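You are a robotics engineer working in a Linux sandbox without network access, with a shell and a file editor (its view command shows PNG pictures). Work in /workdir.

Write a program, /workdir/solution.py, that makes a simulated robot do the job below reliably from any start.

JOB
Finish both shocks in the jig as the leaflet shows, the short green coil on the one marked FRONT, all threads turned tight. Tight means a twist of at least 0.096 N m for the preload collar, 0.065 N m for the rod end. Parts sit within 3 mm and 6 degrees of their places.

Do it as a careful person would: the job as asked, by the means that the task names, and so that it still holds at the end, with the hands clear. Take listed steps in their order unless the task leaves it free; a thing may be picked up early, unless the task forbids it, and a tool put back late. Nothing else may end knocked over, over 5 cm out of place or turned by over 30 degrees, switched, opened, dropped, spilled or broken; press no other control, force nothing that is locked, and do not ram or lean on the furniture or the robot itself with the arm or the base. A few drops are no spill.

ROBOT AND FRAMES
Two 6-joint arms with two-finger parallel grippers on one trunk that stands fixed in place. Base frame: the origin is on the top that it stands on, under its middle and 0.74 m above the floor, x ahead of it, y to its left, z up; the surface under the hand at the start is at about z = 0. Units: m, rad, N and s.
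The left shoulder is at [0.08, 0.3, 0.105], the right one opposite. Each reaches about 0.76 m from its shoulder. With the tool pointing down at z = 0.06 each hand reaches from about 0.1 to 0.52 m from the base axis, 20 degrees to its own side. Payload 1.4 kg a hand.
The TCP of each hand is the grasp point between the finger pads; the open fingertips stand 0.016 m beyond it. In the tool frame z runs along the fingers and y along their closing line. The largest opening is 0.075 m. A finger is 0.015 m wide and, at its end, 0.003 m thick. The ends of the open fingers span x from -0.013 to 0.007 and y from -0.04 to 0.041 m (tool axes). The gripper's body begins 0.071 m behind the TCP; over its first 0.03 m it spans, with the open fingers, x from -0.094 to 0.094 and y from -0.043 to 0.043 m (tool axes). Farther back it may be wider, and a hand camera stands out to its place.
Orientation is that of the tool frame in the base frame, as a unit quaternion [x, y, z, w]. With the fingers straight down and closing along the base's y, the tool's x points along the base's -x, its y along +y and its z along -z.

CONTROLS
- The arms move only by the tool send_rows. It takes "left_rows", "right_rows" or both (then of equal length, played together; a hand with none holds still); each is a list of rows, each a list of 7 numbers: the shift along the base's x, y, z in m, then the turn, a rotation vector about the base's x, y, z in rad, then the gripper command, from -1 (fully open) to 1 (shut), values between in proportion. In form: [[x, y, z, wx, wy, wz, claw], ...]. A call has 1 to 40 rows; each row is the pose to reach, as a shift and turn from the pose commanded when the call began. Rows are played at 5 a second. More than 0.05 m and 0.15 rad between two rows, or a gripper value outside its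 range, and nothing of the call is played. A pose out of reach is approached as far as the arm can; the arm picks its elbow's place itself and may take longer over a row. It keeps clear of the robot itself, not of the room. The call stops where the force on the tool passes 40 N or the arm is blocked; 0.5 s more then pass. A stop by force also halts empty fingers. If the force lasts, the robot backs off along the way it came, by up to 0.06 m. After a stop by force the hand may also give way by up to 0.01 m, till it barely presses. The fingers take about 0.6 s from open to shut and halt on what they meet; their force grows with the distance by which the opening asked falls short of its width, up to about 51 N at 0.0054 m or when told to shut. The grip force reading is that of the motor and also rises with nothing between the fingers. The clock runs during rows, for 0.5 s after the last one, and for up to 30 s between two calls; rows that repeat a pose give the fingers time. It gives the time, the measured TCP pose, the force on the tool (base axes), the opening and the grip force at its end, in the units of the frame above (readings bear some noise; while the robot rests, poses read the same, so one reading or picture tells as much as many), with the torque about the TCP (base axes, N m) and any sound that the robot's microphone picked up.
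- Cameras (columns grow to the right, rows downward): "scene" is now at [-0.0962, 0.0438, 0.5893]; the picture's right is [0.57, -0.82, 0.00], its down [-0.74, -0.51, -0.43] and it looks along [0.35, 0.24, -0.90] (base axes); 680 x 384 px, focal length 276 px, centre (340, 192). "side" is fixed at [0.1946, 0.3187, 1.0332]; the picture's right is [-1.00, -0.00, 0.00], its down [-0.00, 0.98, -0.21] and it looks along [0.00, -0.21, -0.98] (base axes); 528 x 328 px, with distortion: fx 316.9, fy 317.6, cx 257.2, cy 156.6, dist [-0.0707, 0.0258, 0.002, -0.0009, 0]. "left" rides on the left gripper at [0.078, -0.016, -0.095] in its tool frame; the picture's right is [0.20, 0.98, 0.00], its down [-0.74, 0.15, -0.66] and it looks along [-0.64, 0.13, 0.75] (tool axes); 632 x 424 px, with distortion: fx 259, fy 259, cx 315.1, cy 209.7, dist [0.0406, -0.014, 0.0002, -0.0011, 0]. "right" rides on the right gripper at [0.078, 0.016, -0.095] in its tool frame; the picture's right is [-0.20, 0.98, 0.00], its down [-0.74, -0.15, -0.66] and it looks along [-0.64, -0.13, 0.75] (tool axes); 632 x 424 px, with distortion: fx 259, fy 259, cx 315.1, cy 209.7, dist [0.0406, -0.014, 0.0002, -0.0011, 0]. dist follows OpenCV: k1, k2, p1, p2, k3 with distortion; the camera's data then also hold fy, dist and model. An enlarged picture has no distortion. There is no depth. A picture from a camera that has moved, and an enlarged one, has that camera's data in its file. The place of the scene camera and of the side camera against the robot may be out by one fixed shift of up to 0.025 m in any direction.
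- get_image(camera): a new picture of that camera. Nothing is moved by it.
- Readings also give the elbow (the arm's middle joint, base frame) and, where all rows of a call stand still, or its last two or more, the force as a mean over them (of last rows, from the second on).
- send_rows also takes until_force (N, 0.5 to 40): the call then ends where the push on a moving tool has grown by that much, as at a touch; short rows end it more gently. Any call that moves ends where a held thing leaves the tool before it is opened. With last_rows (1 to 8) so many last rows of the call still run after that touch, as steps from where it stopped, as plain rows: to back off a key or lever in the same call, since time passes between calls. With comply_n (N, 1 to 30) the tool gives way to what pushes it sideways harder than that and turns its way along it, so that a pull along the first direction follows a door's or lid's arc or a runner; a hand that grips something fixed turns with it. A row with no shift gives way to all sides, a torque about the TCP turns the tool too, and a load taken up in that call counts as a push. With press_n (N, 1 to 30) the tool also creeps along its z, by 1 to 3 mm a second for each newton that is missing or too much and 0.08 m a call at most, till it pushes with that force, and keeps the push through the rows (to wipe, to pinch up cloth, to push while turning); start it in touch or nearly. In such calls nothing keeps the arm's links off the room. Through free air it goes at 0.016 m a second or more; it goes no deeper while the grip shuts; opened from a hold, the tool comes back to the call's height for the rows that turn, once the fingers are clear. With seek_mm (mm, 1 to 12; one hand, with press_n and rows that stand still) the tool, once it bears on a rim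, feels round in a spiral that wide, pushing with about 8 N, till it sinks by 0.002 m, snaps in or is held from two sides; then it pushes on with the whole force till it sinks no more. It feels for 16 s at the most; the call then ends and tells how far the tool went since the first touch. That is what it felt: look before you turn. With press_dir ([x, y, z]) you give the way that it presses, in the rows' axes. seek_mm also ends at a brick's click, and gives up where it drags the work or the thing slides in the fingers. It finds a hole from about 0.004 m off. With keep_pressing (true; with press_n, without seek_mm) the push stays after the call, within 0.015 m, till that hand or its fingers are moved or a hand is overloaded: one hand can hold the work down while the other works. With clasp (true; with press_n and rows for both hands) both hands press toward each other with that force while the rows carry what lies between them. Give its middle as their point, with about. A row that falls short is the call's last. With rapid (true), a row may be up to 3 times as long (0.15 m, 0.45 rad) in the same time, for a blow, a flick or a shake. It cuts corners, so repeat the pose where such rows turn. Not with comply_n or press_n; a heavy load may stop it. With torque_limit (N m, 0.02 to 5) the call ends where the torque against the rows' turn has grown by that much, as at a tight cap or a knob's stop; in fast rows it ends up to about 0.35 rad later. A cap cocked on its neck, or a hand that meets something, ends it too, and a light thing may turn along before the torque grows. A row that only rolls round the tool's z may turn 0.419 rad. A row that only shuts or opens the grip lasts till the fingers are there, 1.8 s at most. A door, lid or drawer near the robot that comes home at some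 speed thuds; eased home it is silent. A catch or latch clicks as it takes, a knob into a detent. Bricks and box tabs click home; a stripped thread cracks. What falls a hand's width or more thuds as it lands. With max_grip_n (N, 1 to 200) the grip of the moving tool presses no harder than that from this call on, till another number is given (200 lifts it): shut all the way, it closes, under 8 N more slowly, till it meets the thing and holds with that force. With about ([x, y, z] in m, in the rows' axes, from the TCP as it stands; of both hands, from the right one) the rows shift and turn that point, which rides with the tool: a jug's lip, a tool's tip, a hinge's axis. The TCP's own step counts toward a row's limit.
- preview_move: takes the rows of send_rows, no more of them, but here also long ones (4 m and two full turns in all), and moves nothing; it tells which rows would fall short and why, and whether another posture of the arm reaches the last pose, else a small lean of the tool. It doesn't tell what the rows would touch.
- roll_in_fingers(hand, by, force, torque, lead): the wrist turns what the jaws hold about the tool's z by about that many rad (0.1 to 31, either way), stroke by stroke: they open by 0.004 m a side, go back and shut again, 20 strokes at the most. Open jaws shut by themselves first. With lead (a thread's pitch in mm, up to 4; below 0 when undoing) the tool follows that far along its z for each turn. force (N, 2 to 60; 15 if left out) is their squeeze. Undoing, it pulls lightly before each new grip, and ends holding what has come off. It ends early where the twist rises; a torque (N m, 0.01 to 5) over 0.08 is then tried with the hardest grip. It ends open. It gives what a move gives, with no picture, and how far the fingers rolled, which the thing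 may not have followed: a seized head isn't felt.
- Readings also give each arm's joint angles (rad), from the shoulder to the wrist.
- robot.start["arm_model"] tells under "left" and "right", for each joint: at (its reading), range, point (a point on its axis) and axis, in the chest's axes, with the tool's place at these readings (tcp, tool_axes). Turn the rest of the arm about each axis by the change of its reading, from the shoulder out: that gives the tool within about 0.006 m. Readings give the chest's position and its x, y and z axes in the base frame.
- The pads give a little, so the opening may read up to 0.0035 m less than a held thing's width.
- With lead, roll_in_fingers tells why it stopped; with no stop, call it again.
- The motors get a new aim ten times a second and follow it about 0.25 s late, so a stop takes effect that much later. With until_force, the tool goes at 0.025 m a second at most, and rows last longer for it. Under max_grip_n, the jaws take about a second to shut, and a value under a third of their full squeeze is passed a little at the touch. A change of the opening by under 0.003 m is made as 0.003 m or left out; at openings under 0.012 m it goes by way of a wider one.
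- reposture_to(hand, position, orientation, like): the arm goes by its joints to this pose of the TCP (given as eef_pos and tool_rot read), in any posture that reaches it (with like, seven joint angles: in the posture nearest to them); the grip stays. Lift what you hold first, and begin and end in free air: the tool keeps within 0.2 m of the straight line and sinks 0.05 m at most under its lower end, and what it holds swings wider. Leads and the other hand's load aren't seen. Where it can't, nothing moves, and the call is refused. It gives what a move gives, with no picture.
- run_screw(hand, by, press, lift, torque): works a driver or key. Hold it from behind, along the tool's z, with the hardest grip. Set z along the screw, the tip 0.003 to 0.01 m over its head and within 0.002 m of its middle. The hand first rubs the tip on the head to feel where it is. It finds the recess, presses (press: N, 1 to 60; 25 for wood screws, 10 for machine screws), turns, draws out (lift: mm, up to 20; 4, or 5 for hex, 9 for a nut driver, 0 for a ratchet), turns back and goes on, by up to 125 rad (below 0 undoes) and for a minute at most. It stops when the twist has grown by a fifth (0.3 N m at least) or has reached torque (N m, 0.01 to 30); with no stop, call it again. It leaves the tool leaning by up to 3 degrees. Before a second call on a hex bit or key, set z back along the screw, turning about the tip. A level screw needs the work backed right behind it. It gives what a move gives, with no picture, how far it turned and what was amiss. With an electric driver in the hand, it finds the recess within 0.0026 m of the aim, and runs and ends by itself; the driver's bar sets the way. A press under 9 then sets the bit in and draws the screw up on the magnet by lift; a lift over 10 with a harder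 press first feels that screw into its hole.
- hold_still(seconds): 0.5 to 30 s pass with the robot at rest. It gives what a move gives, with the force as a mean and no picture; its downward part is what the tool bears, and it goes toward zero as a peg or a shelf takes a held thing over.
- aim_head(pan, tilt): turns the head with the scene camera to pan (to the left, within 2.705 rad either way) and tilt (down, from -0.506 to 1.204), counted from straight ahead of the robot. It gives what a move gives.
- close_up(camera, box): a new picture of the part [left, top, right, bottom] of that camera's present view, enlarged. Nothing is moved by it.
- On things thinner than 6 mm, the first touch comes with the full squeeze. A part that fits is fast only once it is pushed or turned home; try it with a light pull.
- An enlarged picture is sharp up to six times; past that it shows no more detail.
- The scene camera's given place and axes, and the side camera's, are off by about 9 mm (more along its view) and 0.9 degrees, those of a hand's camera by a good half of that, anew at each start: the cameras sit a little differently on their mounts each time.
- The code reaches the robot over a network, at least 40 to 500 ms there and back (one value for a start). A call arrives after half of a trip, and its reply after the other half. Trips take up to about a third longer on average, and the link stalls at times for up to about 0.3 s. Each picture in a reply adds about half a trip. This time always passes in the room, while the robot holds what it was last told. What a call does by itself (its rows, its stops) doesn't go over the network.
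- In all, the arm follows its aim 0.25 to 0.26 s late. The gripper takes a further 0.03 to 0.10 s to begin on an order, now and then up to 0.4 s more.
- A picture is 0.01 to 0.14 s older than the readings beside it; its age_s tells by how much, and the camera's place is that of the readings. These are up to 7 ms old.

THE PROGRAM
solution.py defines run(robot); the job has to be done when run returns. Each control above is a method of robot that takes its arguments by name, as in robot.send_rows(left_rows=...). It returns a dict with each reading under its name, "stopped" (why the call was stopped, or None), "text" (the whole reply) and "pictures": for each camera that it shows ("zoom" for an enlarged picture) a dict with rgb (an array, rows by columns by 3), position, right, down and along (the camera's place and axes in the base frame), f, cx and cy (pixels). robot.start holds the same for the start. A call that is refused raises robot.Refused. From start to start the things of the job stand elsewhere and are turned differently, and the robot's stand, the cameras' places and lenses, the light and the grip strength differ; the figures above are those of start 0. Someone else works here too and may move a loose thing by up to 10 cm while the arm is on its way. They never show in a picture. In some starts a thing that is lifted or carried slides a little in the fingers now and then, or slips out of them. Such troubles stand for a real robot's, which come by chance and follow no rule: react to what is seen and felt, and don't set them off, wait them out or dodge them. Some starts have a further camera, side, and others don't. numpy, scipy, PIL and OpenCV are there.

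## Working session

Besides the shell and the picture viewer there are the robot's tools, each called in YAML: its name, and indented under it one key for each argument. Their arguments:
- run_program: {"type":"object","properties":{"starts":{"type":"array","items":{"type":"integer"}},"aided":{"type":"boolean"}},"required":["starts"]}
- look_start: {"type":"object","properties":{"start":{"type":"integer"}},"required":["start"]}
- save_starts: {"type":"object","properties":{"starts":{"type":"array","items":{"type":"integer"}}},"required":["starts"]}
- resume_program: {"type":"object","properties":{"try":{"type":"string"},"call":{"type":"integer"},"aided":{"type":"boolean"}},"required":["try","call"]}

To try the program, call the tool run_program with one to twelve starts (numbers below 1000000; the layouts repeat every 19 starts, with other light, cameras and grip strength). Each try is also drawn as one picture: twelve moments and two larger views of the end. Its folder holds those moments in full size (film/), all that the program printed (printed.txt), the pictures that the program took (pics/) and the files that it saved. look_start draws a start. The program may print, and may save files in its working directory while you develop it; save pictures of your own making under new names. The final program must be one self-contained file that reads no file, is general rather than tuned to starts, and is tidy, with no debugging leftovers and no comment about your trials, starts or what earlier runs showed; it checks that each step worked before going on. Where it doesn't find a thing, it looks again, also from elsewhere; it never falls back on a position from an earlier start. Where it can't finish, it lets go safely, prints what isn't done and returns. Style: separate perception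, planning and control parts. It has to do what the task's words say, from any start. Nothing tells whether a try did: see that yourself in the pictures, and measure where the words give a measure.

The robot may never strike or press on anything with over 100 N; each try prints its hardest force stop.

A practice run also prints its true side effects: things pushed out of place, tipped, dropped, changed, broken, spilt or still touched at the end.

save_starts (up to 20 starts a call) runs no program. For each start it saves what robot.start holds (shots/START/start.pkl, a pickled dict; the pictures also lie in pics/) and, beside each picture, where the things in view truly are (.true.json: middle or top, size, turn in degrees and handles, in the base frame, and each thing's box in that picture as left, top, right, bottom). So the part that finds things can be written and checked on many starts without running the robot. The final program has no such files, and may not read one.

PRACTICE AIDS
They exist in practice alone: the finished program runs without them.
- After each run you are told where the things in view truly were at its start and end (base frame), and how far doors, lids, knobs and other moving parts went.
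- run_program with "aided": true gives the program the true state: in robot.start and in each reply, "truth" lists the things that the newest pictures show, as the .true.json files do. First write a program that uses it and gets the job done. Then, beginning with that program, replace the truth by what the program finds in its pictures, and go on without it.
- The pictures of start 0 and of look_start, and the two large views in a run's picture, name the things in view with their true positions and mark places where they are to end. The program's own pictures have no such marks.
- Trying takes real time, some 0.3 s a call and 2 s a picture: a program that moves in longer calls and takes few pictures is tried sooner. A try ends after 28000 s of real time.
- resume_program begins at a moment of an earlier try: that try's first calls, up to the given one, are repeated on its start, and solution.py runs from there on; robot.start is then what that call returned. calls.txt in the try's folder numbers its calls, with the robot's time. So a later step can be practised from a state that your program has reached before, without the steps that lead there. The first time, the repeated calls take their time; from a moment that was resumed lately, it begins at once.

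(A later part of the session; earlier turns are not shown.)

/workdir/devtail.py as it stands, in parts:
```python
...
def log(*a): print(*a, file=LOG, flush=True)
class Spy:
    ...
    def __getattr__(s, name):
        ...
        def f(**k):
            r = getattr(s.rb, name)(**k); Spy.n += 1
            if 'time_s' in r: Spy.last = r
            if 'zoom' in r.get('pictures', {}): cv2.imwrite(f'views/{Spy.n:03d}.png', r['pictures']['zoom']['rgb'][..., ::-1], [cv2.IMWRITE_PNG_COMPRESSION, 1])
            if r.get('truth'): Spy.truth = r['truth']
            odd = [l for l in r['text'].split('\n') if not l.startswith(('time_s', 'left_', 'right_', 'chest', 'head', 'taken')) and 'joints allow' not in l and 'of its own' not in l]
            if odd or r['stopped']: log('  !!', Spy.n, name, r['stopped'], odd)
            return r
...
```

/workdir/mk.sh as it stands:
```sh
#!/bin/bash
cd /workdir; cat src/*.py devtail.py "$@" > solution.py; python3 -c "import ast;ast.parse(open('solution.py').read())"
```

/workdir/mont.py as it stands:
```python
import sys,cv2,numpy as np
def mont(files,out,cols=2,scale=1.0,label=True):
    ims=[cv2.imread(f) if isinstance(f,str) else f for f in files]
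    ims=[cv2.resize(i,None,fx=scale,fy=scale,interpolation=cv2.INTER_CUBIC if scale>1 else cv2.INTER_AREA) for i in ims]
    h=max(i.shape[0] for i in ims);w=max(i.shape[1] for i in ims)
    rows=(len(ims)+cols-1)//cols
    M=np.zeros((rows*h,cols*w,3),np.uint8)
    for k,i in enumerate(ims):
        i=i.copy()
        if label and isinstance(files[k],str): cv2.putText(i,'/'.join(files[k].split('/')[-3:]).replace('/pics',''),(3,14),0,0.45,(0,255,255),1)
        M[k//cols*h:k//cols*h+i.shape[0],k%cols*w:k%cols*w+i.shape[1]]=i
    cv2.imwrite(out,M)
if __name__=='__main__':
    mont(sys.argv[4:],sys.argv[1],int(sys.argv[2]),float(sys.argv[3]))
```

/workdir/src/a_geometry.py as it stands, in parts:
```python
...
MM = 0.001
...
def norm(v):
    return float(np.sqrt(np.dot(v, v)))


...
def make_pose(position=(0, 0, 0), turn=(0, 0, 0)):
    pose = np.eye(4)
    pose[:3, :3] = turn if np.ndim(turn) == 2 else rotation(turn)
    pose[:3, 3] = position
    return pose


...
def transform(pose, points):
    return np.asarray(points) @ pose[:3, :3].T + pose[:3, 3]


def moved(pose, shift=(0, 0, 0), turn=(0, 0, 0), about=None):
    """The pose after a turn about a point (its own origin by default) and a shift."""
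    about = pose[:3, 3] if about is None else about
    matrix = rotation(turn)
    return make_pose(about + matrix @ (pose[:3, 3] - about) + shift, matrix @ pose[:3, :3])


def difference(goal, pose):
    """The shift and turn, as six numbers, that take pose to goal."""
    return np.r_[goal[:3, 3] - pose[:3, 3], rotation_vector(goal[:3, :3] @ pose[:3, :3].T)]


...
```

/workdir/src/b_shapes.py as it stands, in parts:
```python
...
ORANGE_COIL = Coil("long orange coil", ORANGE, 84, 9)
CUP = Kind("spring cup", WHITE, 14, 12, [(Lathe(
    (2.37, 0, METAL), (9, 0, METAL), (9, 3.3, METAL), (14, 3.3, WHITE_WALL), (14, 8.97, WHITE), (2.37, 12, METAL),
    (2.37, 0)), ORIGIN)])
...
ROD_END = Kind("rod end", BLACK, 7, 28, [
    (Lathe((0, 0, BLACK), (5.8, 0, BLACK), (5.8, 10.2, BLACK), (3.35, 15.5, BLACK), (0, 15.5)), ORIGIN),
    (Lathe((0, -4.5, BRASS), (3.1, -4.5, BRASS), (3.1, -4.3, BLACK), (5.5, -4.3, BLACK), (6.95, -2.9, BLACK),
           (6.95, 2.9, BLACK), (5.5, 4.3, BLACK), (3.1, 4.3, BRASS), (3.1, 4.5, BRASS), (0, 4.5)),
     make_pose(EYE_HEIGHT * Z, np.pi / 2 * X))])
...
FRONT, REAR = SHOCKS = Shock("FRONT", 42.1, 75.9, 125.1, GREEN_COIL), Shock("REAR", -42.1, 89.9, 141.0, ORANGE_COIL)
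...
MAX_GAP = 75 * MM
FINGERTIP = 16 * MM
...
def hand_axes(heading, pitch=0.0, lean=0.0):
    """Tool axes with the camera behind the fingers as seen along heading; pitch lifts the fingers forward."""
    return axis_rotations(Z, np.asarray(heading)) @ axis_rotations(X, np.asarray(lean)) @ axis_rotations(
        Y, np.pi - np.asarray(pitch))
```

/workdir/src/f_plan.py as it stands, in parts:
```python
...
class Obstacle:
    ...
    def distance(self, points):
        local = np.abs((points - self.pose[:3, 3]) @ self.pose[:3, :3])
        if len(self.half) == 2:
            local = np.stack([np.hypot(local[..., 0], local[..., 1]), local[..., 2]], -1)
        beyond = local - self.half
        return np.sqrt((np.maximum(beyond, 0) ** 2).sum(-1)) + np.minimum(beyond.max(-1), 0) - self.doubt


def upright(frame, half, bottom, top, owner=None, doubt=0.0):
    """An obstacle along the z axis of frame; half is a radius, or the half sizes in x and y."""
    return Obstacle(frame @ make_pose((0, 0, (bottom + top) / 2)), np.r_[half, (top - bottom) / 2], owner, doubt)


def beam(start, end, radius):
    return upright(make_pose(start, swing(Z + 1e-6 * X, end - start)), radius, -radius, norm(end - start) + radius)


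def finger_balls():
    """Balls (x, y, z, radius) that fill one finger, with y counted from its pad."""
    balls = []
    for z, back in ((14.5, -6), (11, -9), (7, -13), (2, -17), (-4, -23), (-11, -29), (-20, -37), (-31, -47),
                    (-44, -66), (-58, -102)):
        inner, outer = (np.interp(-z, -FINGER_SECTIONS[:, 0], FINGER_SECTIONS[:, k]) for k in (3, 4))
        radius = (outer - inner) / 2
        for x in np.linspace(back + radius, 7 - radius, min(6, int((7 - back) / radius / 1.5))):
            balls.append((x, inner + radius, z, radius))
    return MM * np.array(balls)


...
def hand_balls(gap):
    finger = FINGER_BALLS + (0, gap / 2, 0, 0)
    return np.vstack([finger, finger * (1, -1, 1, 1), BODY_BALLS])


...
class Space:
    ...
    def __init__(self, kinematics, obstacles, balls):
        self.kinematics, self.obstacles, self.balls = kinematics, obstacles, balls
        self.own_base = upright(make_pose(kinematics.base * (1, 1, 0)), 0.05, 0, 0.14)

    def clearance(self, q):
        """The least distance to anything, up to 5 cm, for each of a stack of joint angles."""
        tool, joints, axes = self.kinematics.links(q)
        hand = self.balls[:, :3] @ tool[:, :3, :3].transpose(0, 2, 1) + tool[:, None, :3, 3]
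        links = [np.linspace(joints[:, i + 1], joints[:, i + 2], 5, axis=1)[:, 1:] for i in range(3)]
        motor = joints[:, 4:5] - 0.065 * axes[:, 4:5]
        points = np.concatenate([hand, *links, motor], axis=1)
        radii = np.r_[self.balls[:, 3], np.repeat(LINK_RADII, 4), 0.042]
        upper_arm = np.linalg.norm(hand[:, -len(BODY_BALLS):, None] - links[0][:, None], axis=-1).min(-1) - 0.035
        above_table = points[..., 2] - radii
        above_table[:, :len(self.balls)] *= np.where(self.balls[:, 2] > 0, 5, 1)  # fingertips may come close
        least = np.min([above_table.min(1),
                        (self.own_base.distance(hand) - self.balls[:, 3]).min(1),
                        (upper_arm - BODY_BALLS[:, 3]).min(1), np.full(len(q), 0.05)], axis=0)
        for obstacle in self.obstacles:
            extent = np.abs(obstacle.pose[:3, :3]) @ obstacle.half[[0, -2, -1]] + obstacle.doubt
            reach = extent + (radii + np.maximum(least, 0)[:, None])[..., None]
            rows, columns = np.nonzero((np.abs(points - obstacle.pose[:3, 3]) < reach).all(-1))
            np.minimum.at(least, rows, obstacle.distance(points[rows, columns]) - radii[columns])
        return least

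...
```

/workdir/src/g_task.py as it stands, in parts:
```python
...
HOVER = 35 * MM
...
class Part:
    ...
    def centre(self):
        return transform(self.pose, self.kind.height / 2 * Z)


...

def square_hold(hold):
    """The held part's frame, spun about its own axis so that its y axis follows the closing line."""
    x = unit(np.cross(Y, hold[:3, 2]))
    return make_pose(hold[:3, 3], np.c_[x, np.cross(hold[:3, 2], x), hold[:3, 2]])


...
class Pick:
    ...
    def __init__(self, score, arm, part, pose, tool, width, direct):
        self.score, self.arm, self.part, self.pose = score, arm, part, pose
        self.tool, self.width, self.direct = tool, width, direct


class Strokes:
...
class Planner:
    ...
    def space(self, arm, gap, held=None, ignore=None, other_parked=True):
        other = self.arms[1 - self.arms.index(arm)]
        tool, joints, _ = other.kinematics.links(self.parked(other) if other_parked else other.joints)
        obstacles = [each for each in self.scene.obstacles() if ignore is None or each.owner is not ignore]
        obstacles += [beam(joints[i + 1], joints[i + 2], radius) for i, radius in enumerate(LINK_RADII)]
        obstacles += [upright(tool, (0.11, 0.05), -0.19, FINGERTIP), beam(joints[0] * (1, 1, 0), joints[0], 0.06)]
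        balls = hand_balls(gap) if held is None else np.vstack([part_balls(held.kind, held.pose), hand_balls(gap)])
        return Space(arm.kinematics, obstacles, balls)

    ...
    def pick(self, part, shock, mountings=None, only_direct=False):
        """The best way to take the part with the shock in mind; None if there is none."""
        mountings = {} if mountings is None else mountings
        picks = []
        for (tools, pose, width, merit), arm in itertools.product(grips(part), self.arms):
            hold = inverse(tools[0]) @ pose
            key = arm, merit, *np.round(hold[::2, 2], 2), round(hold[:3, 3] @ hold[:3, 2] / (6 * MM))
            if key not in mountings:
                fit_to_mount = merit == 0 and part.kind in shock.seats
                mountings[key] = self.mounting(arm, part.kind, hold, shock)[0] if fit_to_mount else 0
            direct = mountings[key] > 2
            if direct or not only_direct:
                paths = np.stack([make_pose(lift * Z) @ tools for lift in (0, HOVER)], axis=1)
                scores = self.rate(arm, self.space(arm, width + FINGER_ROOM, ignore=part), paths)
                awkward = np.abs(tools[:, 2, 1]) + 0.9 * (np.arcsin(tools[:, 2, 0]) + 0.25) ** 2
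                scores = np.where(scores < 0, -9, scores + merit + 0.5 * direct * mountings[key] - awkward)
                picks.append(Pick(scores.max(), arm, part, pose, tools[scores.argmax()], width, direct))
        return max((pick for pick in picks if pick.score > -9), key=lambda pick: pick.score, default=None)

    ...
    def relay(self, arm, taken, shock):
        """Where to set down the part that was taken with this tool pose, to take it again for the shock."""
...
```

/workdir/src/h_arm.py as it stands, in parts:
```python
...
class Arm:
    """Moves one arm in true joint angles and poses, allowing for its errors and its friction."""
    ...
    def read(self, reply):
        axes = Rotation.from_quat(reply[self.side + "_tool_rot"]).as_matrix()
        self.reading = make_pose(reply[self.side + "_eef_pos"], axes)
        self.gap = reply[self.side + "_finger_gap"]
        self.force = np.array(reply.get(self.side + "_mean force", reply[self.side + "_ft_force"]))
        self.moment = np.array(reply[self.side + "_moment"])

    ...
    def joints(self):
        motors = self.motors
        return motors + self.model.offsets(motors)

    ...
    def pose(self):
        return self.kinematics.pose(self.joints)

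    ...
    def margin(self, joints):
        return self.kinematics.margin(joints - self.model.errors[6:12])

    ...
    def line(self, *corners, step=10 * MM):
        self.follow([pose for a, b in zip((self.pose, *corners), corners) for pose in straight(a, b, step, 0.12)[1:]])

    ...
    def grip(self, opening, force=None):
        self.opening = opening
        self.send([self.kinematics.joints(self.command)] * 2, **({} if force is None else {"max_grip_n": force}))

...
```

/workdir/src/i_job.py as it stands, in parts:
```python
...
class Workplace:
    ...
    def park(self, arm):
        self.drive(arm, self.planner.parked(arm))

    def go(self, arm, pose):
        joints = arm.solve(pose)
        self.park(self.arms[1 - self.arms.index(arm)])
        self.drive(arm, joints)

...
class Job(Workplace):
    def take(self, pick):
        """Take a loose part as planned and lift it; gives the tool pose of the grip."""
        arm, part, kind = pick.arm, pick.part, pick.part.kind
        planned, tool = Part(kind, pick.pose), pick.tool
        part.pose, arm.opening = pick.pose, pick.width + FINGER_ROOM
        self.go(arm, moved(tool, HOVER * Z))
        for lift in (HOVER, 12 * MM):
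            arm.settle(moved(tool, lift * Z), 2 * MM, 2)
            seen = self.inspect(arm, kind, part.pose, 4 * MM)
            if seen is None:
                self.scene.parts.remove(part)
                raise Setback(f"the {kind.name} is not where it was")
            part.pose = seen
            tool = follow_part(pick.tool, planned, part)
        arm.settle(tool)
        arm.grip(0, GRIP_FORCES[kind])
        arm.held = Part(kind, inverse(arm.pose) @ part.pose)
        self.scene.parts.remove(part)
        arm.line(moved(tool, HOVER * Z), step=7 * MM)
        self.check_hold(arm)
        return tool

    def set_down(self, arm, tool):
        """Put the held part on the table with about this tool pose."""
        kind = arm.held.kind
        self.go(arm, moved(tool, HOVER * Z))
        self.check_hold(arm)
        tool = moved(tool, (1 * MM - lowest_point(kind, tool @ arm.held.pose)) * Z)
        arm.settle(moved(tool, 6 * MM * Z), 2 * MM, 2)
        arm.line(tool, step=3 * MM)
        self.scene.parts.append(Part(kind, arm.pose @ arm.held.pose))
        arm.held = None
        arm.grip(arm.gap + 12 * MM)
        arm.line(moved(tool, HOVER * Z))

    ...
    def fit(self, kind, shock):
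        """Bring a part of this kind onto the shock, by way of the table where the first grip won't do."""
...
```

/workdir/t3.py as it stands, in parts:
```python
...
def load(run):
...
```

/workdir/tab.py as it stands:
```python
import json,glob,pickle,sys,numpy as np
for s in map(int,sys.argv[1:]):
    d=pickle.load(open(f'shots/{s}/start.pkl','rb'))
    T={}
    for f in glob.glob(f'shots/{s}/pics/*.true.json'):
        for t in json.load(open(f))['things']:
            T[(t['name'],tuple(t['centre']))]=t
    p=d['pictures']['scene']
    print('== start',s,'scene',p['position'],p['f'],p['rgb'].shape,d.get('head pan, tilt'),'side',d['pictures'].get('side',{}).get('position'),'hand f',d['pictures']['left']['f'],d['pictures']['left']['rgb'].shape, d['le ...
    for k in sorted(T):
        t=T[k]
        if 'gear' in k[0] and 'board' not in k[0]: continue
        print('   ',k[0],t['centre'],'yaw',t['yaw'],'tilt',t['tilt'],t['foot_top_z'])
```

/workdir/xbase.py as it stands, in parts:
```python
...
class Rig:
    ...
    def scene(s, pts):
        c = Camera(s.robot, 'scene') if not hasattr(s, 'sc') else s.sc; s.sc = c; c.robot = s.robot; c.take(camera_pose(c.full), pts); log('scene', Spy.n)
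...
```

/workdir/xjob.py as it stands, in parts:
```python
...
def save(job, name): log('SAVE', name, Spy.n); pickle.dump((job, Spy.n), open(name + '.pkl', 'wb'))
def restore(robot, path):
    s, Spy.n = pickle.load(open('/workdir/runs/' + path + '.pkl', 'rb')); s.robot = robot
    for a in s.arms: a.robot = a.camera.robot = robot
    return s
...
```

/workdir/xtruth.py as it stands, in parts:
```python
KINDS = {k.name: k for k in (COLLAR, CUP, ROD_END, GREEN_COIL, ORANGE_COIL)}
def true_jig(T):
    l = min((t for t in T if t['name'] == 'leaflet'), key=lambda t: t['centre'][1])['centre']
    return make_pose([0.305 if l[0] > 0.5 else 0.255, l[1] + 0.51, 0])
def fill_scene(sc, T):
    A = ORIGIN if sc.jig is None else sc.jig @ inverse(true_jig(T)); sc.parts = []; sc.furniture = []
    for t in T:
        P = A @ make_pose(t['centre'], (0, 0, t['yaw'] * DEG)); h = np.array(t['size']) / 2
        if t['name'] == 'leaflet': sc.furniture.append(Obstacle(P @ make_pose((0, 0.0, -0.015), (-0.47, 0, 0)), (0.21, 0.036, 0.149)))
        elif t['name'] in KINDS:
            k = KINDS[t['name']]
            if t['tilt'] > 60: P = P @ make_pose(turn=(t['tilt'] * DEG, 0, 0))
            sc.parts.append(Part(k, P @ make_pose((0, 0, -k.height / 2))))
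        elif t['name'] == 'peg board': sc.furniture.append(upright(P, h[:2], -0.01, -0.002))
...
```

View /workdir/v/m.png

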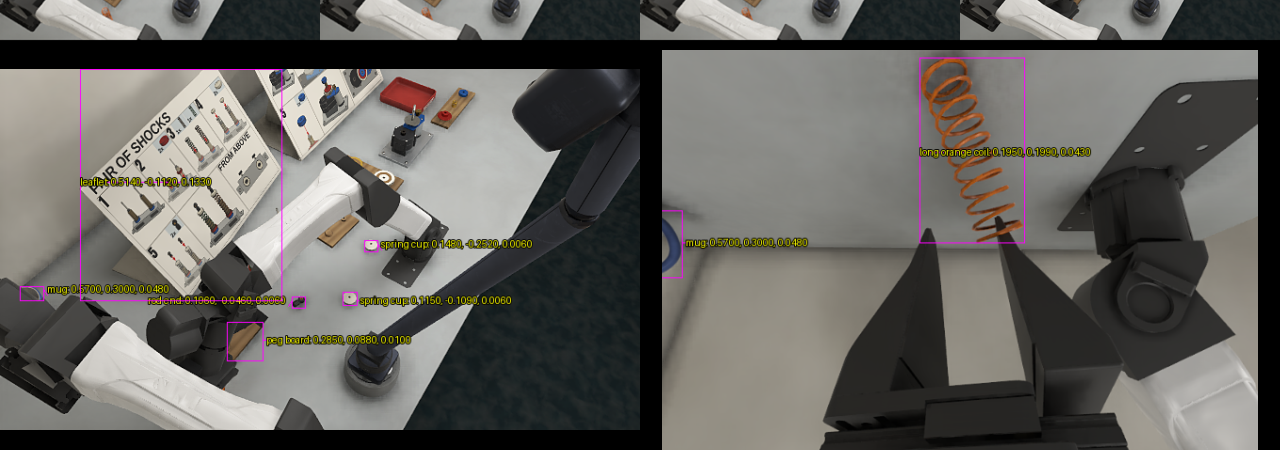

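```bash
cd /workdir
python3 - <<'E'
import re
p='src/g_task.py';s=open(p).read()
s=s.replace('''        self.tool, self.width, self.direct = tool, width, direct
''','''        self.tool, self.width, self.direct = tool, width, direct
        self.lift = lift_over(part, tool)
''')
s=s.replace('''def square_hold(hold):''','''def lift_over(part, tools):
    """How far the tool has to rise from a grip for the fingertips to be well above the part."""
    top = part.centre[2] + abs(part.pose[2, 2]) * part.kind.height / 2 + norm(part.pose[:2, 2]) * part.kind.radius
    return max(HOVER, top + FINGERTIP + 10 * MM - np.min(tools[..., 2, 3]))


def square_hold(hold):''')
s=s.replace("for lift in (0, HOVER)], axis=1)","for lift in (0, lift_over(part, tools))], axis=1)")
open(p,'w').write(s)
p='src/i_job.py';s=open(p).read()
s=s.replace('''        self.go(arm, moved(tool, HOVER * Z))
        for lift in (HOVER, 12 * MM):''','''        self.go(arm, moved(tool, pick.lift * Z))
        for lift in (pick.lift, pick.lift - 8 * MM, 12 * MM):''')
s=s.replace('''        arm.grip(arm.gap + 12 * MM)
        arm.line(moved(tool, HOVER * Z))''','''        arm.grip(arm.gap + 12 * MM)
        arm.line(moved(tool, lift_over(self.scene.parts[-1], tool) * Z))''')
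open(p,'w').write(s)
E
cat > x8.py <<'E'
def run(robot):
    robot = Spy(robot); s = restore(robot, '017_start5/fit1FRONT')
    try:
        for kind, shock in ((ORANGE_COIL, REAR), (CUP, FRONT), (CUP, REAR)): s.fit(kind, shock); save(s, kind.name[-3:] + shock.name)
        while True:
            picks = [s.planner.pick(part, FRONT) for part in s.scene.parts if part.kind is ROD_END]
            pick = max(filter(None, picks), key=lambda each: each.score)
            taken = s.take(pick); save(s, 'rodheld')
            if pick.direct: break
            s.set_down(pick.arm, s.planner.relay(pick.arm, taken, FRONT))
    except Exception: log(traceback.format_exc()[-600:])
E
./mk.sh xtruth.py xjob.py x8.py; python3 tab.py $(seq 0 18) | grep -v "^==\|leaflet\|board\|mug\|tray" | awk '{n=$1" "$2; for(i=1;i<=NF;i++) if($i=="tilt") t=$(i+1); c[n" "t]++} END{for(k in c) print k, "x"c[k]}' | sort | tr '\n' ';'
```

```text
long orange 0 x14;long orange 90 x5;preload collar 0 x36;preload collar 19 x1;preload collar 21 x1;rod end 98 x38;short green 0 x14;short green 66 x1;short green 77 x1;short green 90 x3;spring cup 0 x35;spring cup 16 x1;spring cup 19 x1;spring cup 24 x1;
```

resume_program:
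  try: "017_start5"
  call: 236
  aided: true

```text
start 5: the program ran to its end; ended at 769 s after 64 calls; force stops 0; side effects: none; picture: runs/018_start5/film.png
truly, at the start (base frame, m): short green coil middle [0.301, -0.211, 0.042], turned -78.0 degrees; spring cup middle [0.148, -0.252, 0.006], turned 17.0 degrees; long orange coil middle [0.21, 0.186, 0.042], turned -85.0 degrees; spring cup middle [0.115, -0.109, 0.006], turned -169.0 degrees; preload collar middle [0.302, -0.352, 0.005], turned -33.0 degrees; rod end middle [0.353, -0.345, 0.006], turned 163.0 degrees; preload collar middle [0.262, -0.063, 0.005], turned 70.0 degrees; rod end middle [0.196, -0.046, 0.006], turned -13.0 degrees; peg board middle [0.273, -0.256, 0.01], turned -96.0 degrees; stripped gear middle [0.309, -0.435, 0.02], turned -90.0 degrees; mug middle [0.57, 0.3, 0.048], turned 130.0 degrees; leaflet middle [0.514, -0.112, 0.133], turned -80.0 degrees; gear board middle [0.265, -0.435, 0.011], turned -90.0 degrees; new gear middle [0.221, -0.435, 0.02], turned -90.0 degrees; peg board middle [0.285, 0.088, 0.01], turned -90.0 degrees; leaflet middle [0.529, -0.6, 0.133], turned -90.0 degrees
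truly, at the end (base frame, m): short green coil middle [0.305, -0.048, 0.075], turned -139.0 degrees; spring cup middle [0.148, -0.252, 0.006], turned 17.0 degrees; long orange coil middle [0.305, -0.132, 0.083], turned -150.0 degrees; spring cup middle [0.305, -0.048, 0.112], turned -47.0 degrees; preload collar middle [0.305, -0.132, 0.037], turned -82.0 degrees; rod end middle [0.353, -0.345, 0.006], turned 163.0 degrees; preload collar middle [0.305, -0.048, 0.037], turned 64.0 degrees; rod end middle [0.196, -0.046, 0.006], turned -13.0 degrees; peg board middle [0.273, -0.256, 0.01], turned -96.0 degrees; gear board middle [0.265, -0.435, 0.011], turned -90.0 degrees; stripped gear middle [0.309, -0.435, 0.02], turned -90.0 degrees; peg board middle [0.285, 0.088, 0.01], turned -90.0 degrees; mug middle [0.57, 0.3, 0.048], turned 130.0 degrees; leaflet middle [0.514, -0.112, 0.133], turned -80.0 degrees
```

```bash
cd /workdir; grep -v "fit_part\|settle" runs/018_start5/log.txt | cut -c1-190 | tail -32; tail -22 runs/018_start5/log.txt | grep "fit_part\|settle" | cut -c1-160
```

```text
 261 follow  -> lag [-0.2 -0.2  3.1] j[ 1  8  5 -7  3  3] F[ 0.2 -0.3  0.7] M[-0.01 -0.01 -0.02] gap 25.5 part <[ 296.8 -130.3   41.8] z[-0. -0.  1.]>
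 263 follow  -> lag [-0.6  0.1 -1.1] j[-2  2 -6  4 -1  0] F[-1.  -2.2 -2.7] M[ 0.03 -0.03  0.04] gap 37.5
SAVE oilREAR 263
263 > take Pick(left spring cup<[ 108.3 -107.8    0. ] z[0. 0. 1.]> 4.23 th29 w28 True) t=682
 276 follow  -> lag [ -1.1   3.1 -11. ] j[  2 -13 -22  15   2   0] F[ 0.9  0.5 -1.5] M[-0.01  0.    0.  ] gap 26.5 part <[ 106.4 -106.3   28. ] z[ 0.   -0.02  1.  ]>
 277 check_hold left -> spring cup<[ 6.5  0.2 18.8] z[-0.5  -0.01 -0.86]>([0.114, -0.106, 0.032], -169.0, 1, {'fo
277 > mount left FRONT t=715
 279 take_bearing left -> Fit(0.58,159,<[298.2 -87.5  -0.6] z[-0.  0.  1.]>)
 280 check_hold left -> spring cup<[ 6.6  0.  19.1] z[-0.49  0.   -0.87]>([0.302, -0.05, 0.144], -48.0, 2, {'foot
 281 follow  -> lag [-3.5  0.7 -2.9] j[  1  14 -30  18 -12   3] F[-0.9  2.4 -1.6] M[-0.01 -0.01 -0.04] gap 26.3 part <[293.4 -45.3 131.5] z[0.01 0.   1.  ]>
 284 take_bearing left -> Fit(0.60,162,<[296.3 -89.    0.3] z[0. 0. 1.]>)
 285 check_hold left -> spring cup<[ 6.6  0.  19. ] z[-0.49  0.   -0.87]>([0.306, -0.048, 0.135], -47.0, 0, {'foo
 289 follow  -> lag [ 0.8 -0.3  3.9] j[  1  -5  22 -18   6   1] F[ 1.  -3.2  4.1] M[ 0.05  0.03 -0.02] gap 26.3 part <[297.5 -47.4 124.7] z[-0.  0.  1.]>
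 290 follow  -> lag [ 0.2 -0.3 -0.1] j[ 1 -3  4 -2  2 -3] F[ 1.1 -0.2  0.1] M[-0.03  0.01  0.01] gap 26.3 part <[296.6 -47.1 118.7] z[-0. -0.  1.]>
 291 follow  -> lag [0.  0.1 3. ] j[  1  -1  14 -14   2   0] F[ 0.1 -0.5  0.6] M[0.03 0.04 0.04] gap 26.3 part <[296.9 -46.9 109.2] z[-0.  0.  1.]>
 293 follow  -> lag [-0.2  0.1  1.2] j[  0   9 -10  10   0  -2] F[-1.6  4.4 -2.9] M[-0.04 -0.03 -0.02] gap 38.3
SAVE cupFRONT 293
293 > take Pick(right spring cup<[ 141.9 -250.7    0. ] z[0. 0. 1.]> 3.15 th-19 w28 True) t=752
  !! 300 send_rows None ["right hand out of reach, approached as far as the arm can: row 1 (row 1: the arm would meet the robot's body; short by 0.008 m and 0.0 rad)"]
 300 SETBACK in take: out of reach
 ~^^^^^^^^^
  File "solution.py", line 1346, in take
    ~~~~~~~~~~^^^^^^^^^^^^^^^^^^^^^^^^^^^^^^^^^^
  File "solution.py", line 1539, in g
    try: r = f(*a, **k)
             ~^^^^^^^^^
    self.send(np.vstack([self.rows_along(straight(self.pose, goal, 8 * MM, 0.1))[:-1], shake]))
    ~~~~~~~~~^^^^^^^^^^^^^^^^^^^^^^^^^^^^^^^^^^^^^^^^^^^^^^^^^^^^^^^^^^^^^^^^^^^^^^^^^^^^^^^^^^
  File "solution.py", line 1209, in send
    raise Setback(reply["stopped"] or "out of reach")
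<run_path>.Setback: out of reach

 296 settle  -> [-0.   1.5  0.2  0.1  0.  -0.2]
 297 fit_part  -> Fit(0.94,175,<[ 139.8 -250.     1.4] z[ 0.   -0.01  1.  ]>)
 298 settle  -> [ 0.1 -0.6 -0.3 -0.1 -0.1  0.1]
 299 fit_part  -> Fit(0.95,176,<[ 139.4 -249.7    1.4] z[ 0.   -0.01  1.  ]>)
  300 SETBACK in settle: out of reach
    arm.settle(moved(tool, lift * Z), 2 * MM, 2)
  File "solution.py", line 1245, in settle
```

```bash
cd /workdir && cat > x9.py <<'E'
def run(robot):
    s = Job(robot); out = []
    for a in s.arms: a.opening = 0.04; s.park(a)
    a = s.arms[1]; rng = np.random.default_rng(1); K = a.kinematics; t0 = time.time()
    while len(out) < 700 and time.time() - t0 < 420:
        mode = len(out) % 4
        if mode < 2: r, an = rng.uniform(0.06, 0.2), rng.uniform(-1.7, 1.9); p = K.base * (1, 1, 0) + (r * np.cos(an), r * np.sin(an), rng.choice([0.018, 0.018, 0.06, 0.11]))
        elif mode == 2: r, an = rng.uniform(0.05, 0.2), rng.uniform(-1.5, 1.0); p = np.array((r * np.cos(an), r * np.sin(an), rng.choice([0.018, 0.018, 0.08])))
        else: r, an = rng.uniform(0.06, 0.2), rng.uniform(-1.7, 0); p = K.base * (1, -1, 0) + (r * np.cos(an), r * np.sin(an), rng.choice([0.018, 0.018, 0.08]))
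        P = make_pose(p, hand_axes(rng.uniform(-np.pi, np.pi), rng.uniform(-0.5, 0.8))); q = K.joints(P)
        if K.margin(q) < 0.05: continue
        c = s.planner.space(a, 0.04).clearance(q[None])[0]
        if c < -0.01: continue
        q0 = K.joints(a.command); up = K.joints(moved(P, 0.05 * Z))
        way = [K.pose(q0 + f * (q - q0)) for f in (0.33, 0.66)] + [P]
        rows = [[*difference(w, a.command).tolist(), float(1 - 2 * a.opening / MAX_GAP)] for w in way]
        try: r = robot.preview_move(right_rows=rows); t = r['text']
        except robot.Refused as e: t = 'REF ' + str(e)
        out.append((q, c, t))
    pickle.dump((out, s.arms[0].motors), open('prev.pkl', 'wb'))
E
./mk.sh x9.py
```

```text
(no output)
```

run_program:
  starts: [5]
  aided: true

```text
start 5: the program ran to its end; ended at 339 s after 702 calls; force stops 0; side effects: none; picture: runs/019_start5/film.png
truly, at the start (base frame, m): short green coil middle [0.301, -0.211, 0.042], turned -78.0 degrees; spring cup middle [0.148, -0.252, 0.006], turned 17.0 degrees; long orange coil middle [0.21, 0.186, 0.042], turned -85.0 degrees; spring cup middle [0.115, -0.109, 0.006], turned -169.0 degrees; preload collar middle [0.302, -0.352, 0.005], turned -33.0 degrees; rod end middle [0.353, -0.345, 0.006], turned 163.0 degrees; preload collar middle [0.262, -0.063, 0.005], turned 70.0 degrees; rod end middle [0.196, -0.046, 0.006], turned -13.0 degrees; peg board middle [0.273, -0.256, 0.01], turned -96.0 degrees; stripped gear middle [0.309, -0.435, 0.02], turned -90.0 degrees; mug middle [0.57, 0.3, 0.048], turned 130.0 degrees; leaflet middle [0.514, -0.112, 0.133], turned -80.0 degrees; gear board middle [0.265, -0.435, 0.011], turned -90.0 degrees; new gear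 middle [0.221, -0.435, 0.02], turned -90.0 degrees; peg board middle [0.285, 0.088, 0.01], turned -90.0 degrees; leaflet middle [0.529, -0.6, 0.133], turned -90.0 degrees
truly, at the end (base frame, m): short green coil middle [0.301, -0.211, 0.042], turned -78.0 degrees; spring cup middle [0.148, -0.252, 0.006], turned 17.0 degrees; long orange coil middle [0.21, 0.186, 0.042], turned -85.0 degrees; spring cup middle [0.115, -0.109, 0.006], turned -169.0 degrees; preload collar middle [0.302, -0.352, 0.005], turned -33.0 degrees; rod end middle [0.353, -0.345, 0.006], turned 163.0 degrees; preload collar middle [0.262, -0.063, 0.005], turned 70.0 degrees; rod end middle [0.196, -0.046, 0.006], turned -13.0 degrees; stripped gear middle [0.309, -0.435, 0.02], turned -90.0 degrees; peg board middle [0.273, -0.256, 0.01], turned -96.0 degrees; new gear middle [0.221, -0.435, 0.02], turned -90.0 degrees; gear board middle [0.265, -0.435, 0.011], turned -90.0 degrees; peg board middle [0.285, 0.088, 0.01], turned -90.0 degrees; leaflet middle [0.514, -0.112, 0.133], turned -80.0 degrees; mug middle [0.57, 0.3, 0.048], turned 130.0 degrees; leaflet middle [0.529, -0.6, 0.133], turned -90.0 degrees
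```

```bash
cd /workdir && cat > t11.py <<'E'
exec(open('dv.py').read())
import re,collections,types
out,ql=pickle.load(open('runs/019_start5/prev.pkl','rb'))
C=collections.Counter(re.sub(r'[-\d.]+','#',' '.join(l for l in t.split('\n') if not l.startswith(('time_s','left_','right_','chest','head')) and 'joints allow' not in l))[:260] for q,c,t in out)
for k,v in C.most_common(12):print(v,k)
E
python3 t11.py
```

```text
557 every row is in reach
66 right hand would fall short: row # (row #: the arm would meet the robot's body; short by # m and # rad; no clear posture reaches the last pose from here; it does with the tool turned by [#, #, #] rad about the base axes)
49 right hand would fall short: row # (row #: the arm would meet the robot's body; short by # m and # rad; no clear posture reaches the last pose from here)
17 right hand would fall short: row # (row #: joint # at its end (# is at the shoulder); short by # m and # rad; another posture of the arm reaches the last pose)
4 right hand would fall short: row # (row #: the arm would meet the robot's body; short by # m and # rad; another posture of the arm reaches the last pose)
3 right hand would fall short: row #, # (row #: the arm would meet the robot's body; short by # m and # rad; no clear posture reaches the last pose from here)
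2 right hand would fall short: row # (row #: joint #, # at its end (# is at the shoulder); short by # m and # rad; another posture of the arm reaches the last pose)
1 right hand would fall short: row # (row #: joint # at its end (# is at the shoulder); short by # m and # rad; no clear posture reaches the last pose from here; it does with the tool turned by [#, #, #] rad about the base axes)
1 right hand would fall short: row # (row #: the arm would meet the other arm; short by # m and # rad; no clear posture reaches the last pose from here; it does with the tool turned by [#, #, #] rad about the base axes)
```

```bash
cd /workdir && cat > t11.py <<'E'
exec(open('dv.py').read())
import re,collections,types
out,ql=pickle.load(open('runs/019_start5/prev.pkl','rb'))
rb=types.SimpleNamespace(start=pickle.load(open('shots/5/start.pkl','rb')));a=Arm(rb,'right');K=a.kinematics
print(K.base,K.lower,K.upper)
img=np.full((420,1300,3),255,np.uint8)
def px(p):return int(750-p[1]*1000*1.1),int(330-p[0]*1100)
for p in((0,0),(.06,.3),(.06,-.3)):cv2.drawMarker(img,px(p),(0,0,0))
for q,c,t in out:
    P=K.pose(q);bad="robot's body" in t
    if 'joint' in t and 'at its end' in t: print(q,re.findall(r'row \d: joint [\d, ]+',t),end=';') if np.random.rand()<.3 else 0;continue
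    if P[2,3]<0.03: cv2.circle(img,px(P[:3,3]),3,(0,0,255) if bad else (0,160,0),-1)
    else: cv2.circle(img,px(P[:3,3]),3,(0,0,255) if bad else (0,160,0),1)
    if bad: cv2.line(img,px(P[:3,3]),px(P[:3,3]-0.015*P[:3,0]),(0,0,255))
cv2.imwrite('v/m.png',img[:, 380:])
E
python3 t11.py
```

```text
[ 0.06 -0.3   0.1 ] [-2.58 -1.54 -0.21 -1.3  -1.54 -2.06] [3.02 2.06 2.81 1.78 1.54 2.06]
[ 1.41  0.8   0.96  1.41 -0.77 -1.61] ['row 3: joint 4 '];[ 1.36  0.43  1.22  1.57 -0.18 -1.96] ['row 3: joint 4, 6 '];[ 1.33  0.64  0.92  1.65 -0.49 -1.71] ['row 3: joint 4 '];[ 1.51 -0.23  2.29  1.01  0.21 -1.91] ['row 3: joint 6 '];[ 1.25 -0.22  2.2   1.24 -0.4  -1.77] ['row 3: joint 6 '];[ 1.37  0.84  0.9   1.55 -0.79 -1.78] ['row 3: joint 4 '];[ 1.13  0.06  1.94  1.24 -0.32 -1.89] ['row 3: joint 6 '];[ 1.29  0.58  1.35  1.49 -0.74 -1.97] ['row 3: joint 4 '];
```

View /workdir/v/m.png

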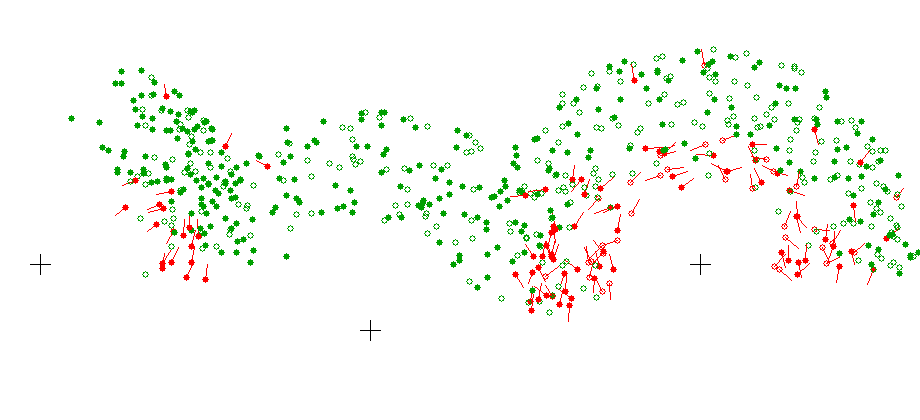

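```bash
cd /workdir && cat > t11.py <<'E'
exec(open('dv.py').read())
import re,collections,types
out,ql=pickle.load(open('runs/019_start5/prev.pkl','rb'))
rb=types.SimpleNamespace(start=pickle.load(open('shots/5/start.pkl','rb')));a=Arm(rb,'right');K=a.kinematics
B=hand_balls(0.04);D=[(q,c,"robot's body" in t,t) for q,c,t in out if 'at its end' not in t and 'other arm' not in t]
P=np.array([transform(K.pose(q),B[:,:3]) for q,*_ in D]);bad=np.array([d[2] for d in D]);c0=np.array([d[1] for d in D])
P[...,1]=-abs(P[...,1])
def dist(x):
    o=[upright(make_pose((x[0],-0.3,0)),x[1:3],-.1,x[3]),upright(make_pose((x[6],-0.3,0)),x[4],0,x[5])]
    return np.min([(e.distance(P)-B[:,3]).min(1) for e in o],0)
def cost(x):
    d=dist(x);return (np.where(bad,3/(1+np.exp(-d/0.002)),1/(1+np.exp(d/0.002)))).sum()
from scipy.optimize import minimize
best=min((minimize(cost,np.array([0.06,0.05,0.11,h,0.06,0.14,0.06]),method='Powell',options=dict(maxfev=500)) for h in (0.02,0.05,0.08)),key=lambda r:r.fun)
print(best.x*1000,best.fun);d=dist(best.x)
print('missed',(bad&(d>0)).sum(),'false',(~bad&(d<0)).sum(),np.sort(d[~bad&(d<0)]*1000).round())
for i in np.flatnonzero(bad&(d>0)):print(round(d[i]*1000),round(c0[i]*1000),D[i][0],K.pose(D[i][0])[:3,3]*1000,re.findall(r'short by [\d.]+',D[i][3]), 'low',round((P[i,:,2]-B[:,3]).min()*1000))
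E
python3 t11.py
```

```text
[ 39.99  50.06 113.82  56.28  66.26 111.87  61.29] 57.73146237707107
missed 5 false 28 [-27. -12. -11.  -8.  -8.  -7.  -7.  -6.  -6.  -6.  -5.  -5.  -5.  -4.  -4.  -3.  -3.  -3.  -2.  -2.  -2.  -2.  -2.  -2.  -2.  -1.  -1.  -0.]
73 -6 [1.42 0.18 1.97 0.28 0.25 0.28] [148.76  93.48  18.  ] ['short by 0.005'] low 2
17 -7 [-0.02 -0.42  2.16  1.14 -0.05 -0.18] [ 240.57 -304.01   60.  ] ['short by 0.004'] low 43
15 7 [-0.04 -0.14  2.27  1.29  0.16 -0.5 ] [ 154.16 -350.8    18.  ] ['short by 0.021'] low 1
5 5 [ 1.02 -0.58  2.4   1.27  0.24  1.37] [ 123.19 -194.71   18.  ] ['short by 0.011'] low 1
18 -7 [ 1.08 -0.79  2.19  1.66 -0.22  1.96] [  48.3 -159.9  110. ] ['short by 0.012'] low 93
```

```bash
cd /workdir
python3 - <<'E'
p='src/f_plan.py';s=open(p).read()
s=s.replace('''def finger_balls():''','''def pedestal(kinematics):
    """The room round an arm's foot that the robot keeps its hands out of."""
    foot = make_pose(kinematics.base * (1, 1, 0))
    return [upright(foot, 0.066, 0, 0.12), upright(moved(foot, -0.02 * X), (0.05, 0.114), 0, 0.056)]


def finger_balls():''')
s=s.replace('''        self.own_base = upright(make_pose(kinematics.base * (1, 1, 0)), 0.05, 0, 0.14)
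''','''        self.pedestal = pedestal(kinematics)
''')
s=s.replace('''                        (self.own_base.distance(hand) - self.balls[:, 3]).min(1),
''','''                        *((each.distance(hand) - self.balls[:, 3]).min(1) for each in self.pedestal),
''')
open(p,'w').write(s)
p='src/g_task.py';s=open(p).read()
s=s.replace("beam(joints[0] * (1, 1, 0), joints[0], 0.06)]","*pedestal(other.kinematics)]")
open(p,'w').write(s)
E
cat > x8.py <<'E'
def run(robot):
    robot = Spy(robot); s = restore(robot, '018_start5/cupFRONT')
    try:
        for kind, shock in ((CUP, REAR),): s.fit(kind, shock); save(s, kind.name[-3:] + shock.name)
        while True:
            picks = [s.planner.pick(part, FRONT) for part in s.scene.parts if part.kind is ROD_END]
            pick = max(filter(None, picks), key=lambda each: each.score)
            taken = s.take(pick); save(s, 'rodheld')
            if pick.direct: break
            s.set_down(pick.arm, s.planner.relay(pick.arm, taken, FRONT))
    except Exception: log(traceback.format_exc()[-600:])
E
./mk.sh xtruth.py xjob.py x8.py
```

```text
(no output)
```

resume_program:
  try: "018_start5"
  call: 293
  aided: true

```text
start 5: the program ran to its end; ended at 835 s after 39 calls; force stops 0; side effects: sj end front is still touched; picture: runs/020_start5/film.png
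truly, at the start (base frame, m): short green coil middle [0.301, -0.211, 0.042], turned -78.0 degrees; spring cup middle [0.148, -0.252, 0.006], turned 17.0 degrees; long orange coil middle [0.21, 0.186, 0.042], turned -85.0 degrees; spring cup middle [0.115, -0.109, 0.006], turned -169.0 degrees; preload collar middle [0.302, -0.352, 0.005], turned -33.0 degrees; rod end middle [0.353, -0.345, 0.006], turned 163.0 degrees; preload collar middle [0.262, -0.063, 0.005], turned 70.0 degrees; rod end middle [0.196, -0.046, 0.006], turned -13.0 degrees; peg board middle [0.273, -0.256, 0.01], turned -96.0 degrees; stripped gear middle [0.309, -0.435, 0.02], turned -90.0 degrees; mug middle [0.57, 0.3, 0.048], turned 130.0 degrees; leaflet middle [0.514, -0.112, 0.133], turned -80.0 degrees; gear board middle [0.265, -0.435, 0.011], turned -90.0 degrees; new gear middle [0.221, -0.435, 0.02], turned -90.0 degrees; peg board middle [0.285, 0.088, 0.01], turned -90.0 degrees; leaflet middle [0.529, -0.6, 0.133], turned -90.0 degrees
truly, at the end (base frame, m): short green coil middle [0.305, -0.048, 0.075], turned -139.0 degrees; spring cup middle [0.305, -0.132, 0.129], turned -49.0 degrees; long orange coil middle [0.305, -0.132, 0.083], turned -157.0 degrees; spring cup middle [0.382, 0.001, 0.006], turned -43.0 degrees; preload collar middle [0.305, -0.132, 0.037], turned -82.0 degrees; rod end middle [0.35, -0.345, 0.039], turned 163.0 degrees; preload collar middle [0.305, -0.048, 0.037], turned 64.0 degrees; rod end middle [0.196, -0.046, 0.006], turned -13.0 degrees; stripped gear middle [0.309, -0.435, 0.02], turned -90.0 degrees; peg board middle [0.273, -0.256, 0.01], turned -96.0 degrees; gear board middle [0.265, -0.435, 0.011], turned -90.0 degrees; new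 gear middle [0.221, -0.435, 0.02], turned -90.0 degrees; leaflet middle [0.514, -0.112, 0.133], turned -80.0 degrees; leaflet middle [0.529, -0.6, 0.133], turned -90.0 degrees; peg board middle [0.285, 0.088, 0.01], turned -90.0 degrees; mug middle [0.57, 0.3, 0.048], turned 130.0 degrees
```

```bash
cd /workdir && grep -v "fit_part" runs/020_start5/log.txt | cut -c1-180; ls runs/020_start5/views/*.png | tr '\n' ' ' | sed 's/runs.020_start5.views.//g'; python3 mont.py v/m.png 4 0.5 runs/020_start5/views/*.png
```

```text
293 > take Pick(right spring cup<[ 141.9 -250.7    0. ] z[0. 0. 1.]> 3.16 th-9 w28 True) t=0
 296 settle  -> [ 0.7  0.7  0.3  0.  -0.  -0.1]
 298 settle  -> [-0.1 -0.3 -0.1  0.  -0.1  0.1]
 300 settle  -> [-0.2  0.4 -0.3 -0.1  0.1  0. ]
 302 settle  -> [-0.2 -0.  -0.2  0.1  0.1 -0. ]
 304 follow  -> lag [-1.3 -0.  -2.5] j[  6  -6 -10   8   5   3] F[ 0.5  0.6 -1. ] M[ 0.02 -0.04 -0.02] gap 26.4 part <[ 136.9 -250.1   35.7] z[0.   0.01 1.  ]>
 305 check_hold right -> spring cup<[-1.3 -0.  18.7] z[ 0.17  0.   -0.98]>([0.146, -0.252, 0.04], 17.0, 0, {'foot_
305 > mount right REAR t=777
 307 take_bearing right -> Fit(0.34,51,<[297.4 -85.2   0.5] z[ 0. -0.  1.]>)
 308 check_hold right -> spring cup<[-1.2 -0.  18.7] z[ 0.17 -0.   -0.98]>([0.305, -0.137, 0.163], -50.0, 1, {'foo
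 309 follow  -> lag [ 0.1 -2.   3.4] j[ 4 10  5 -5 -5  2] F[-0.8  0.1  1.6] M[-0.05 -0.01  0.01] gap 26.4 part <[ 297.3 -130.5  152.6] z[-0.01 -0.    1.  ]>
 310 settle  -> [ 0.4 -0.1  1.   0.  -0.1 -0.1]
 311 take_bearing right -> Fit(0.36,50,<[298.  -86.4   0.1] z[-0. -0.  1.]>)
 312 check_hold right -> spring cup<[-1.2  0.  18.7] z[ 0.17  0.   -0.98]>([0.304, -0.134, 0.152], -49.0, 0, {'foo
 315 settle  -> [ 1.2  0.3  0.3 -0.  -0.3  0.2]
 316 follow  -> lag [0.3 1.  1.6] j[-2 -4  9 -6  2  0] F[0.4 0.6 0.8] M[0.01 0.04 0.02] gap 26.4 part <[ 297.9 -129.2  137.9] z[-0.   -0.01  1.  ]>
 317 follow  -> lag [0.3 1.1 3.3] j[ 1  2  8 -4  8  0] F[ 1.6 -0.3  3.4] M[-0.03  0.06  0.  ] gap 26.4 part <[ 297.5 -128.7  124.6] z[-0.01 -0.01  1.  ]>
 319 follow  -> lag [-0.8 -0.4 -0.4] j[  1   9 -11   7   2   0] F[-3.6 -0.4 -2.8] M[ 0.07 -0.02  0.03] gap 38.4
SAVE cupREAR 319
319 > take Pick(right rod end<[ 343.3 -356.1    7.9] z[ 0.29  0.95 -0.14]> 3.69 th92 w14 True) t=805
 321 settle  -> [-0.2  0.1  0.1  0.   0.1 -0. ]
 323 settle  -> [-0.7 -0.1  0.7  0.2  0.1 -0.2]
 325 settle  -> [ 1.  -0.2  0.3 -0.  -0.2  0.2]
 329 settle  -> [-0.8 -0.1 -0.7 -0.   0.3  0.2]
 331 follow  -> lag [-2.3 -0.  -4.1] j[ -2 -11  -5  -1  -2   0] F[ 1.   0.1 -2. ] M[-0.01  0.   -0.01] gap 13.3 part <[ 338.8 -358.5   43.9] z[ 0.3   0.94 -0.18]>
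 332 check_hold right -> rod end<[21.2 -0.2 11.6] z[-1.    0.01  0.03]>([0.35, -0.345, 0.039], 163.0, 98, {'foo
SAVE rodheld 332
297.png 299.png 301.png 305.png 307.png 308.png 311.png 312.png 322.png 324.png 326.png 332.png 
```

View /workdir/v/m.png

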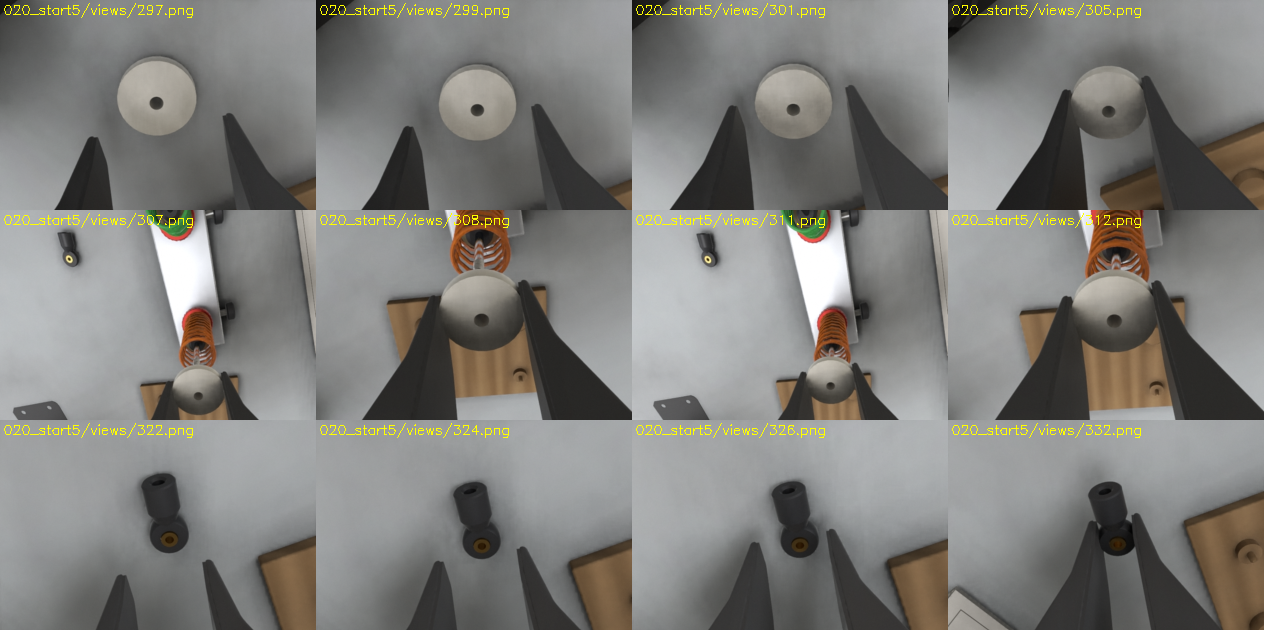

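```bash
cd /workdir && ls runs/020_start5/film; python3 mont.py v/m.png 4 0.5 runs/020_start5/film/*.png
```

```text
00_619s.png
01_655s.png
02_655s.png
03_691s.png
04_691s.png
05_728s.png
06_728s.png
07_769s.png
08_769s.png
09_811s.png
10_811s.png
11_835s.png
```

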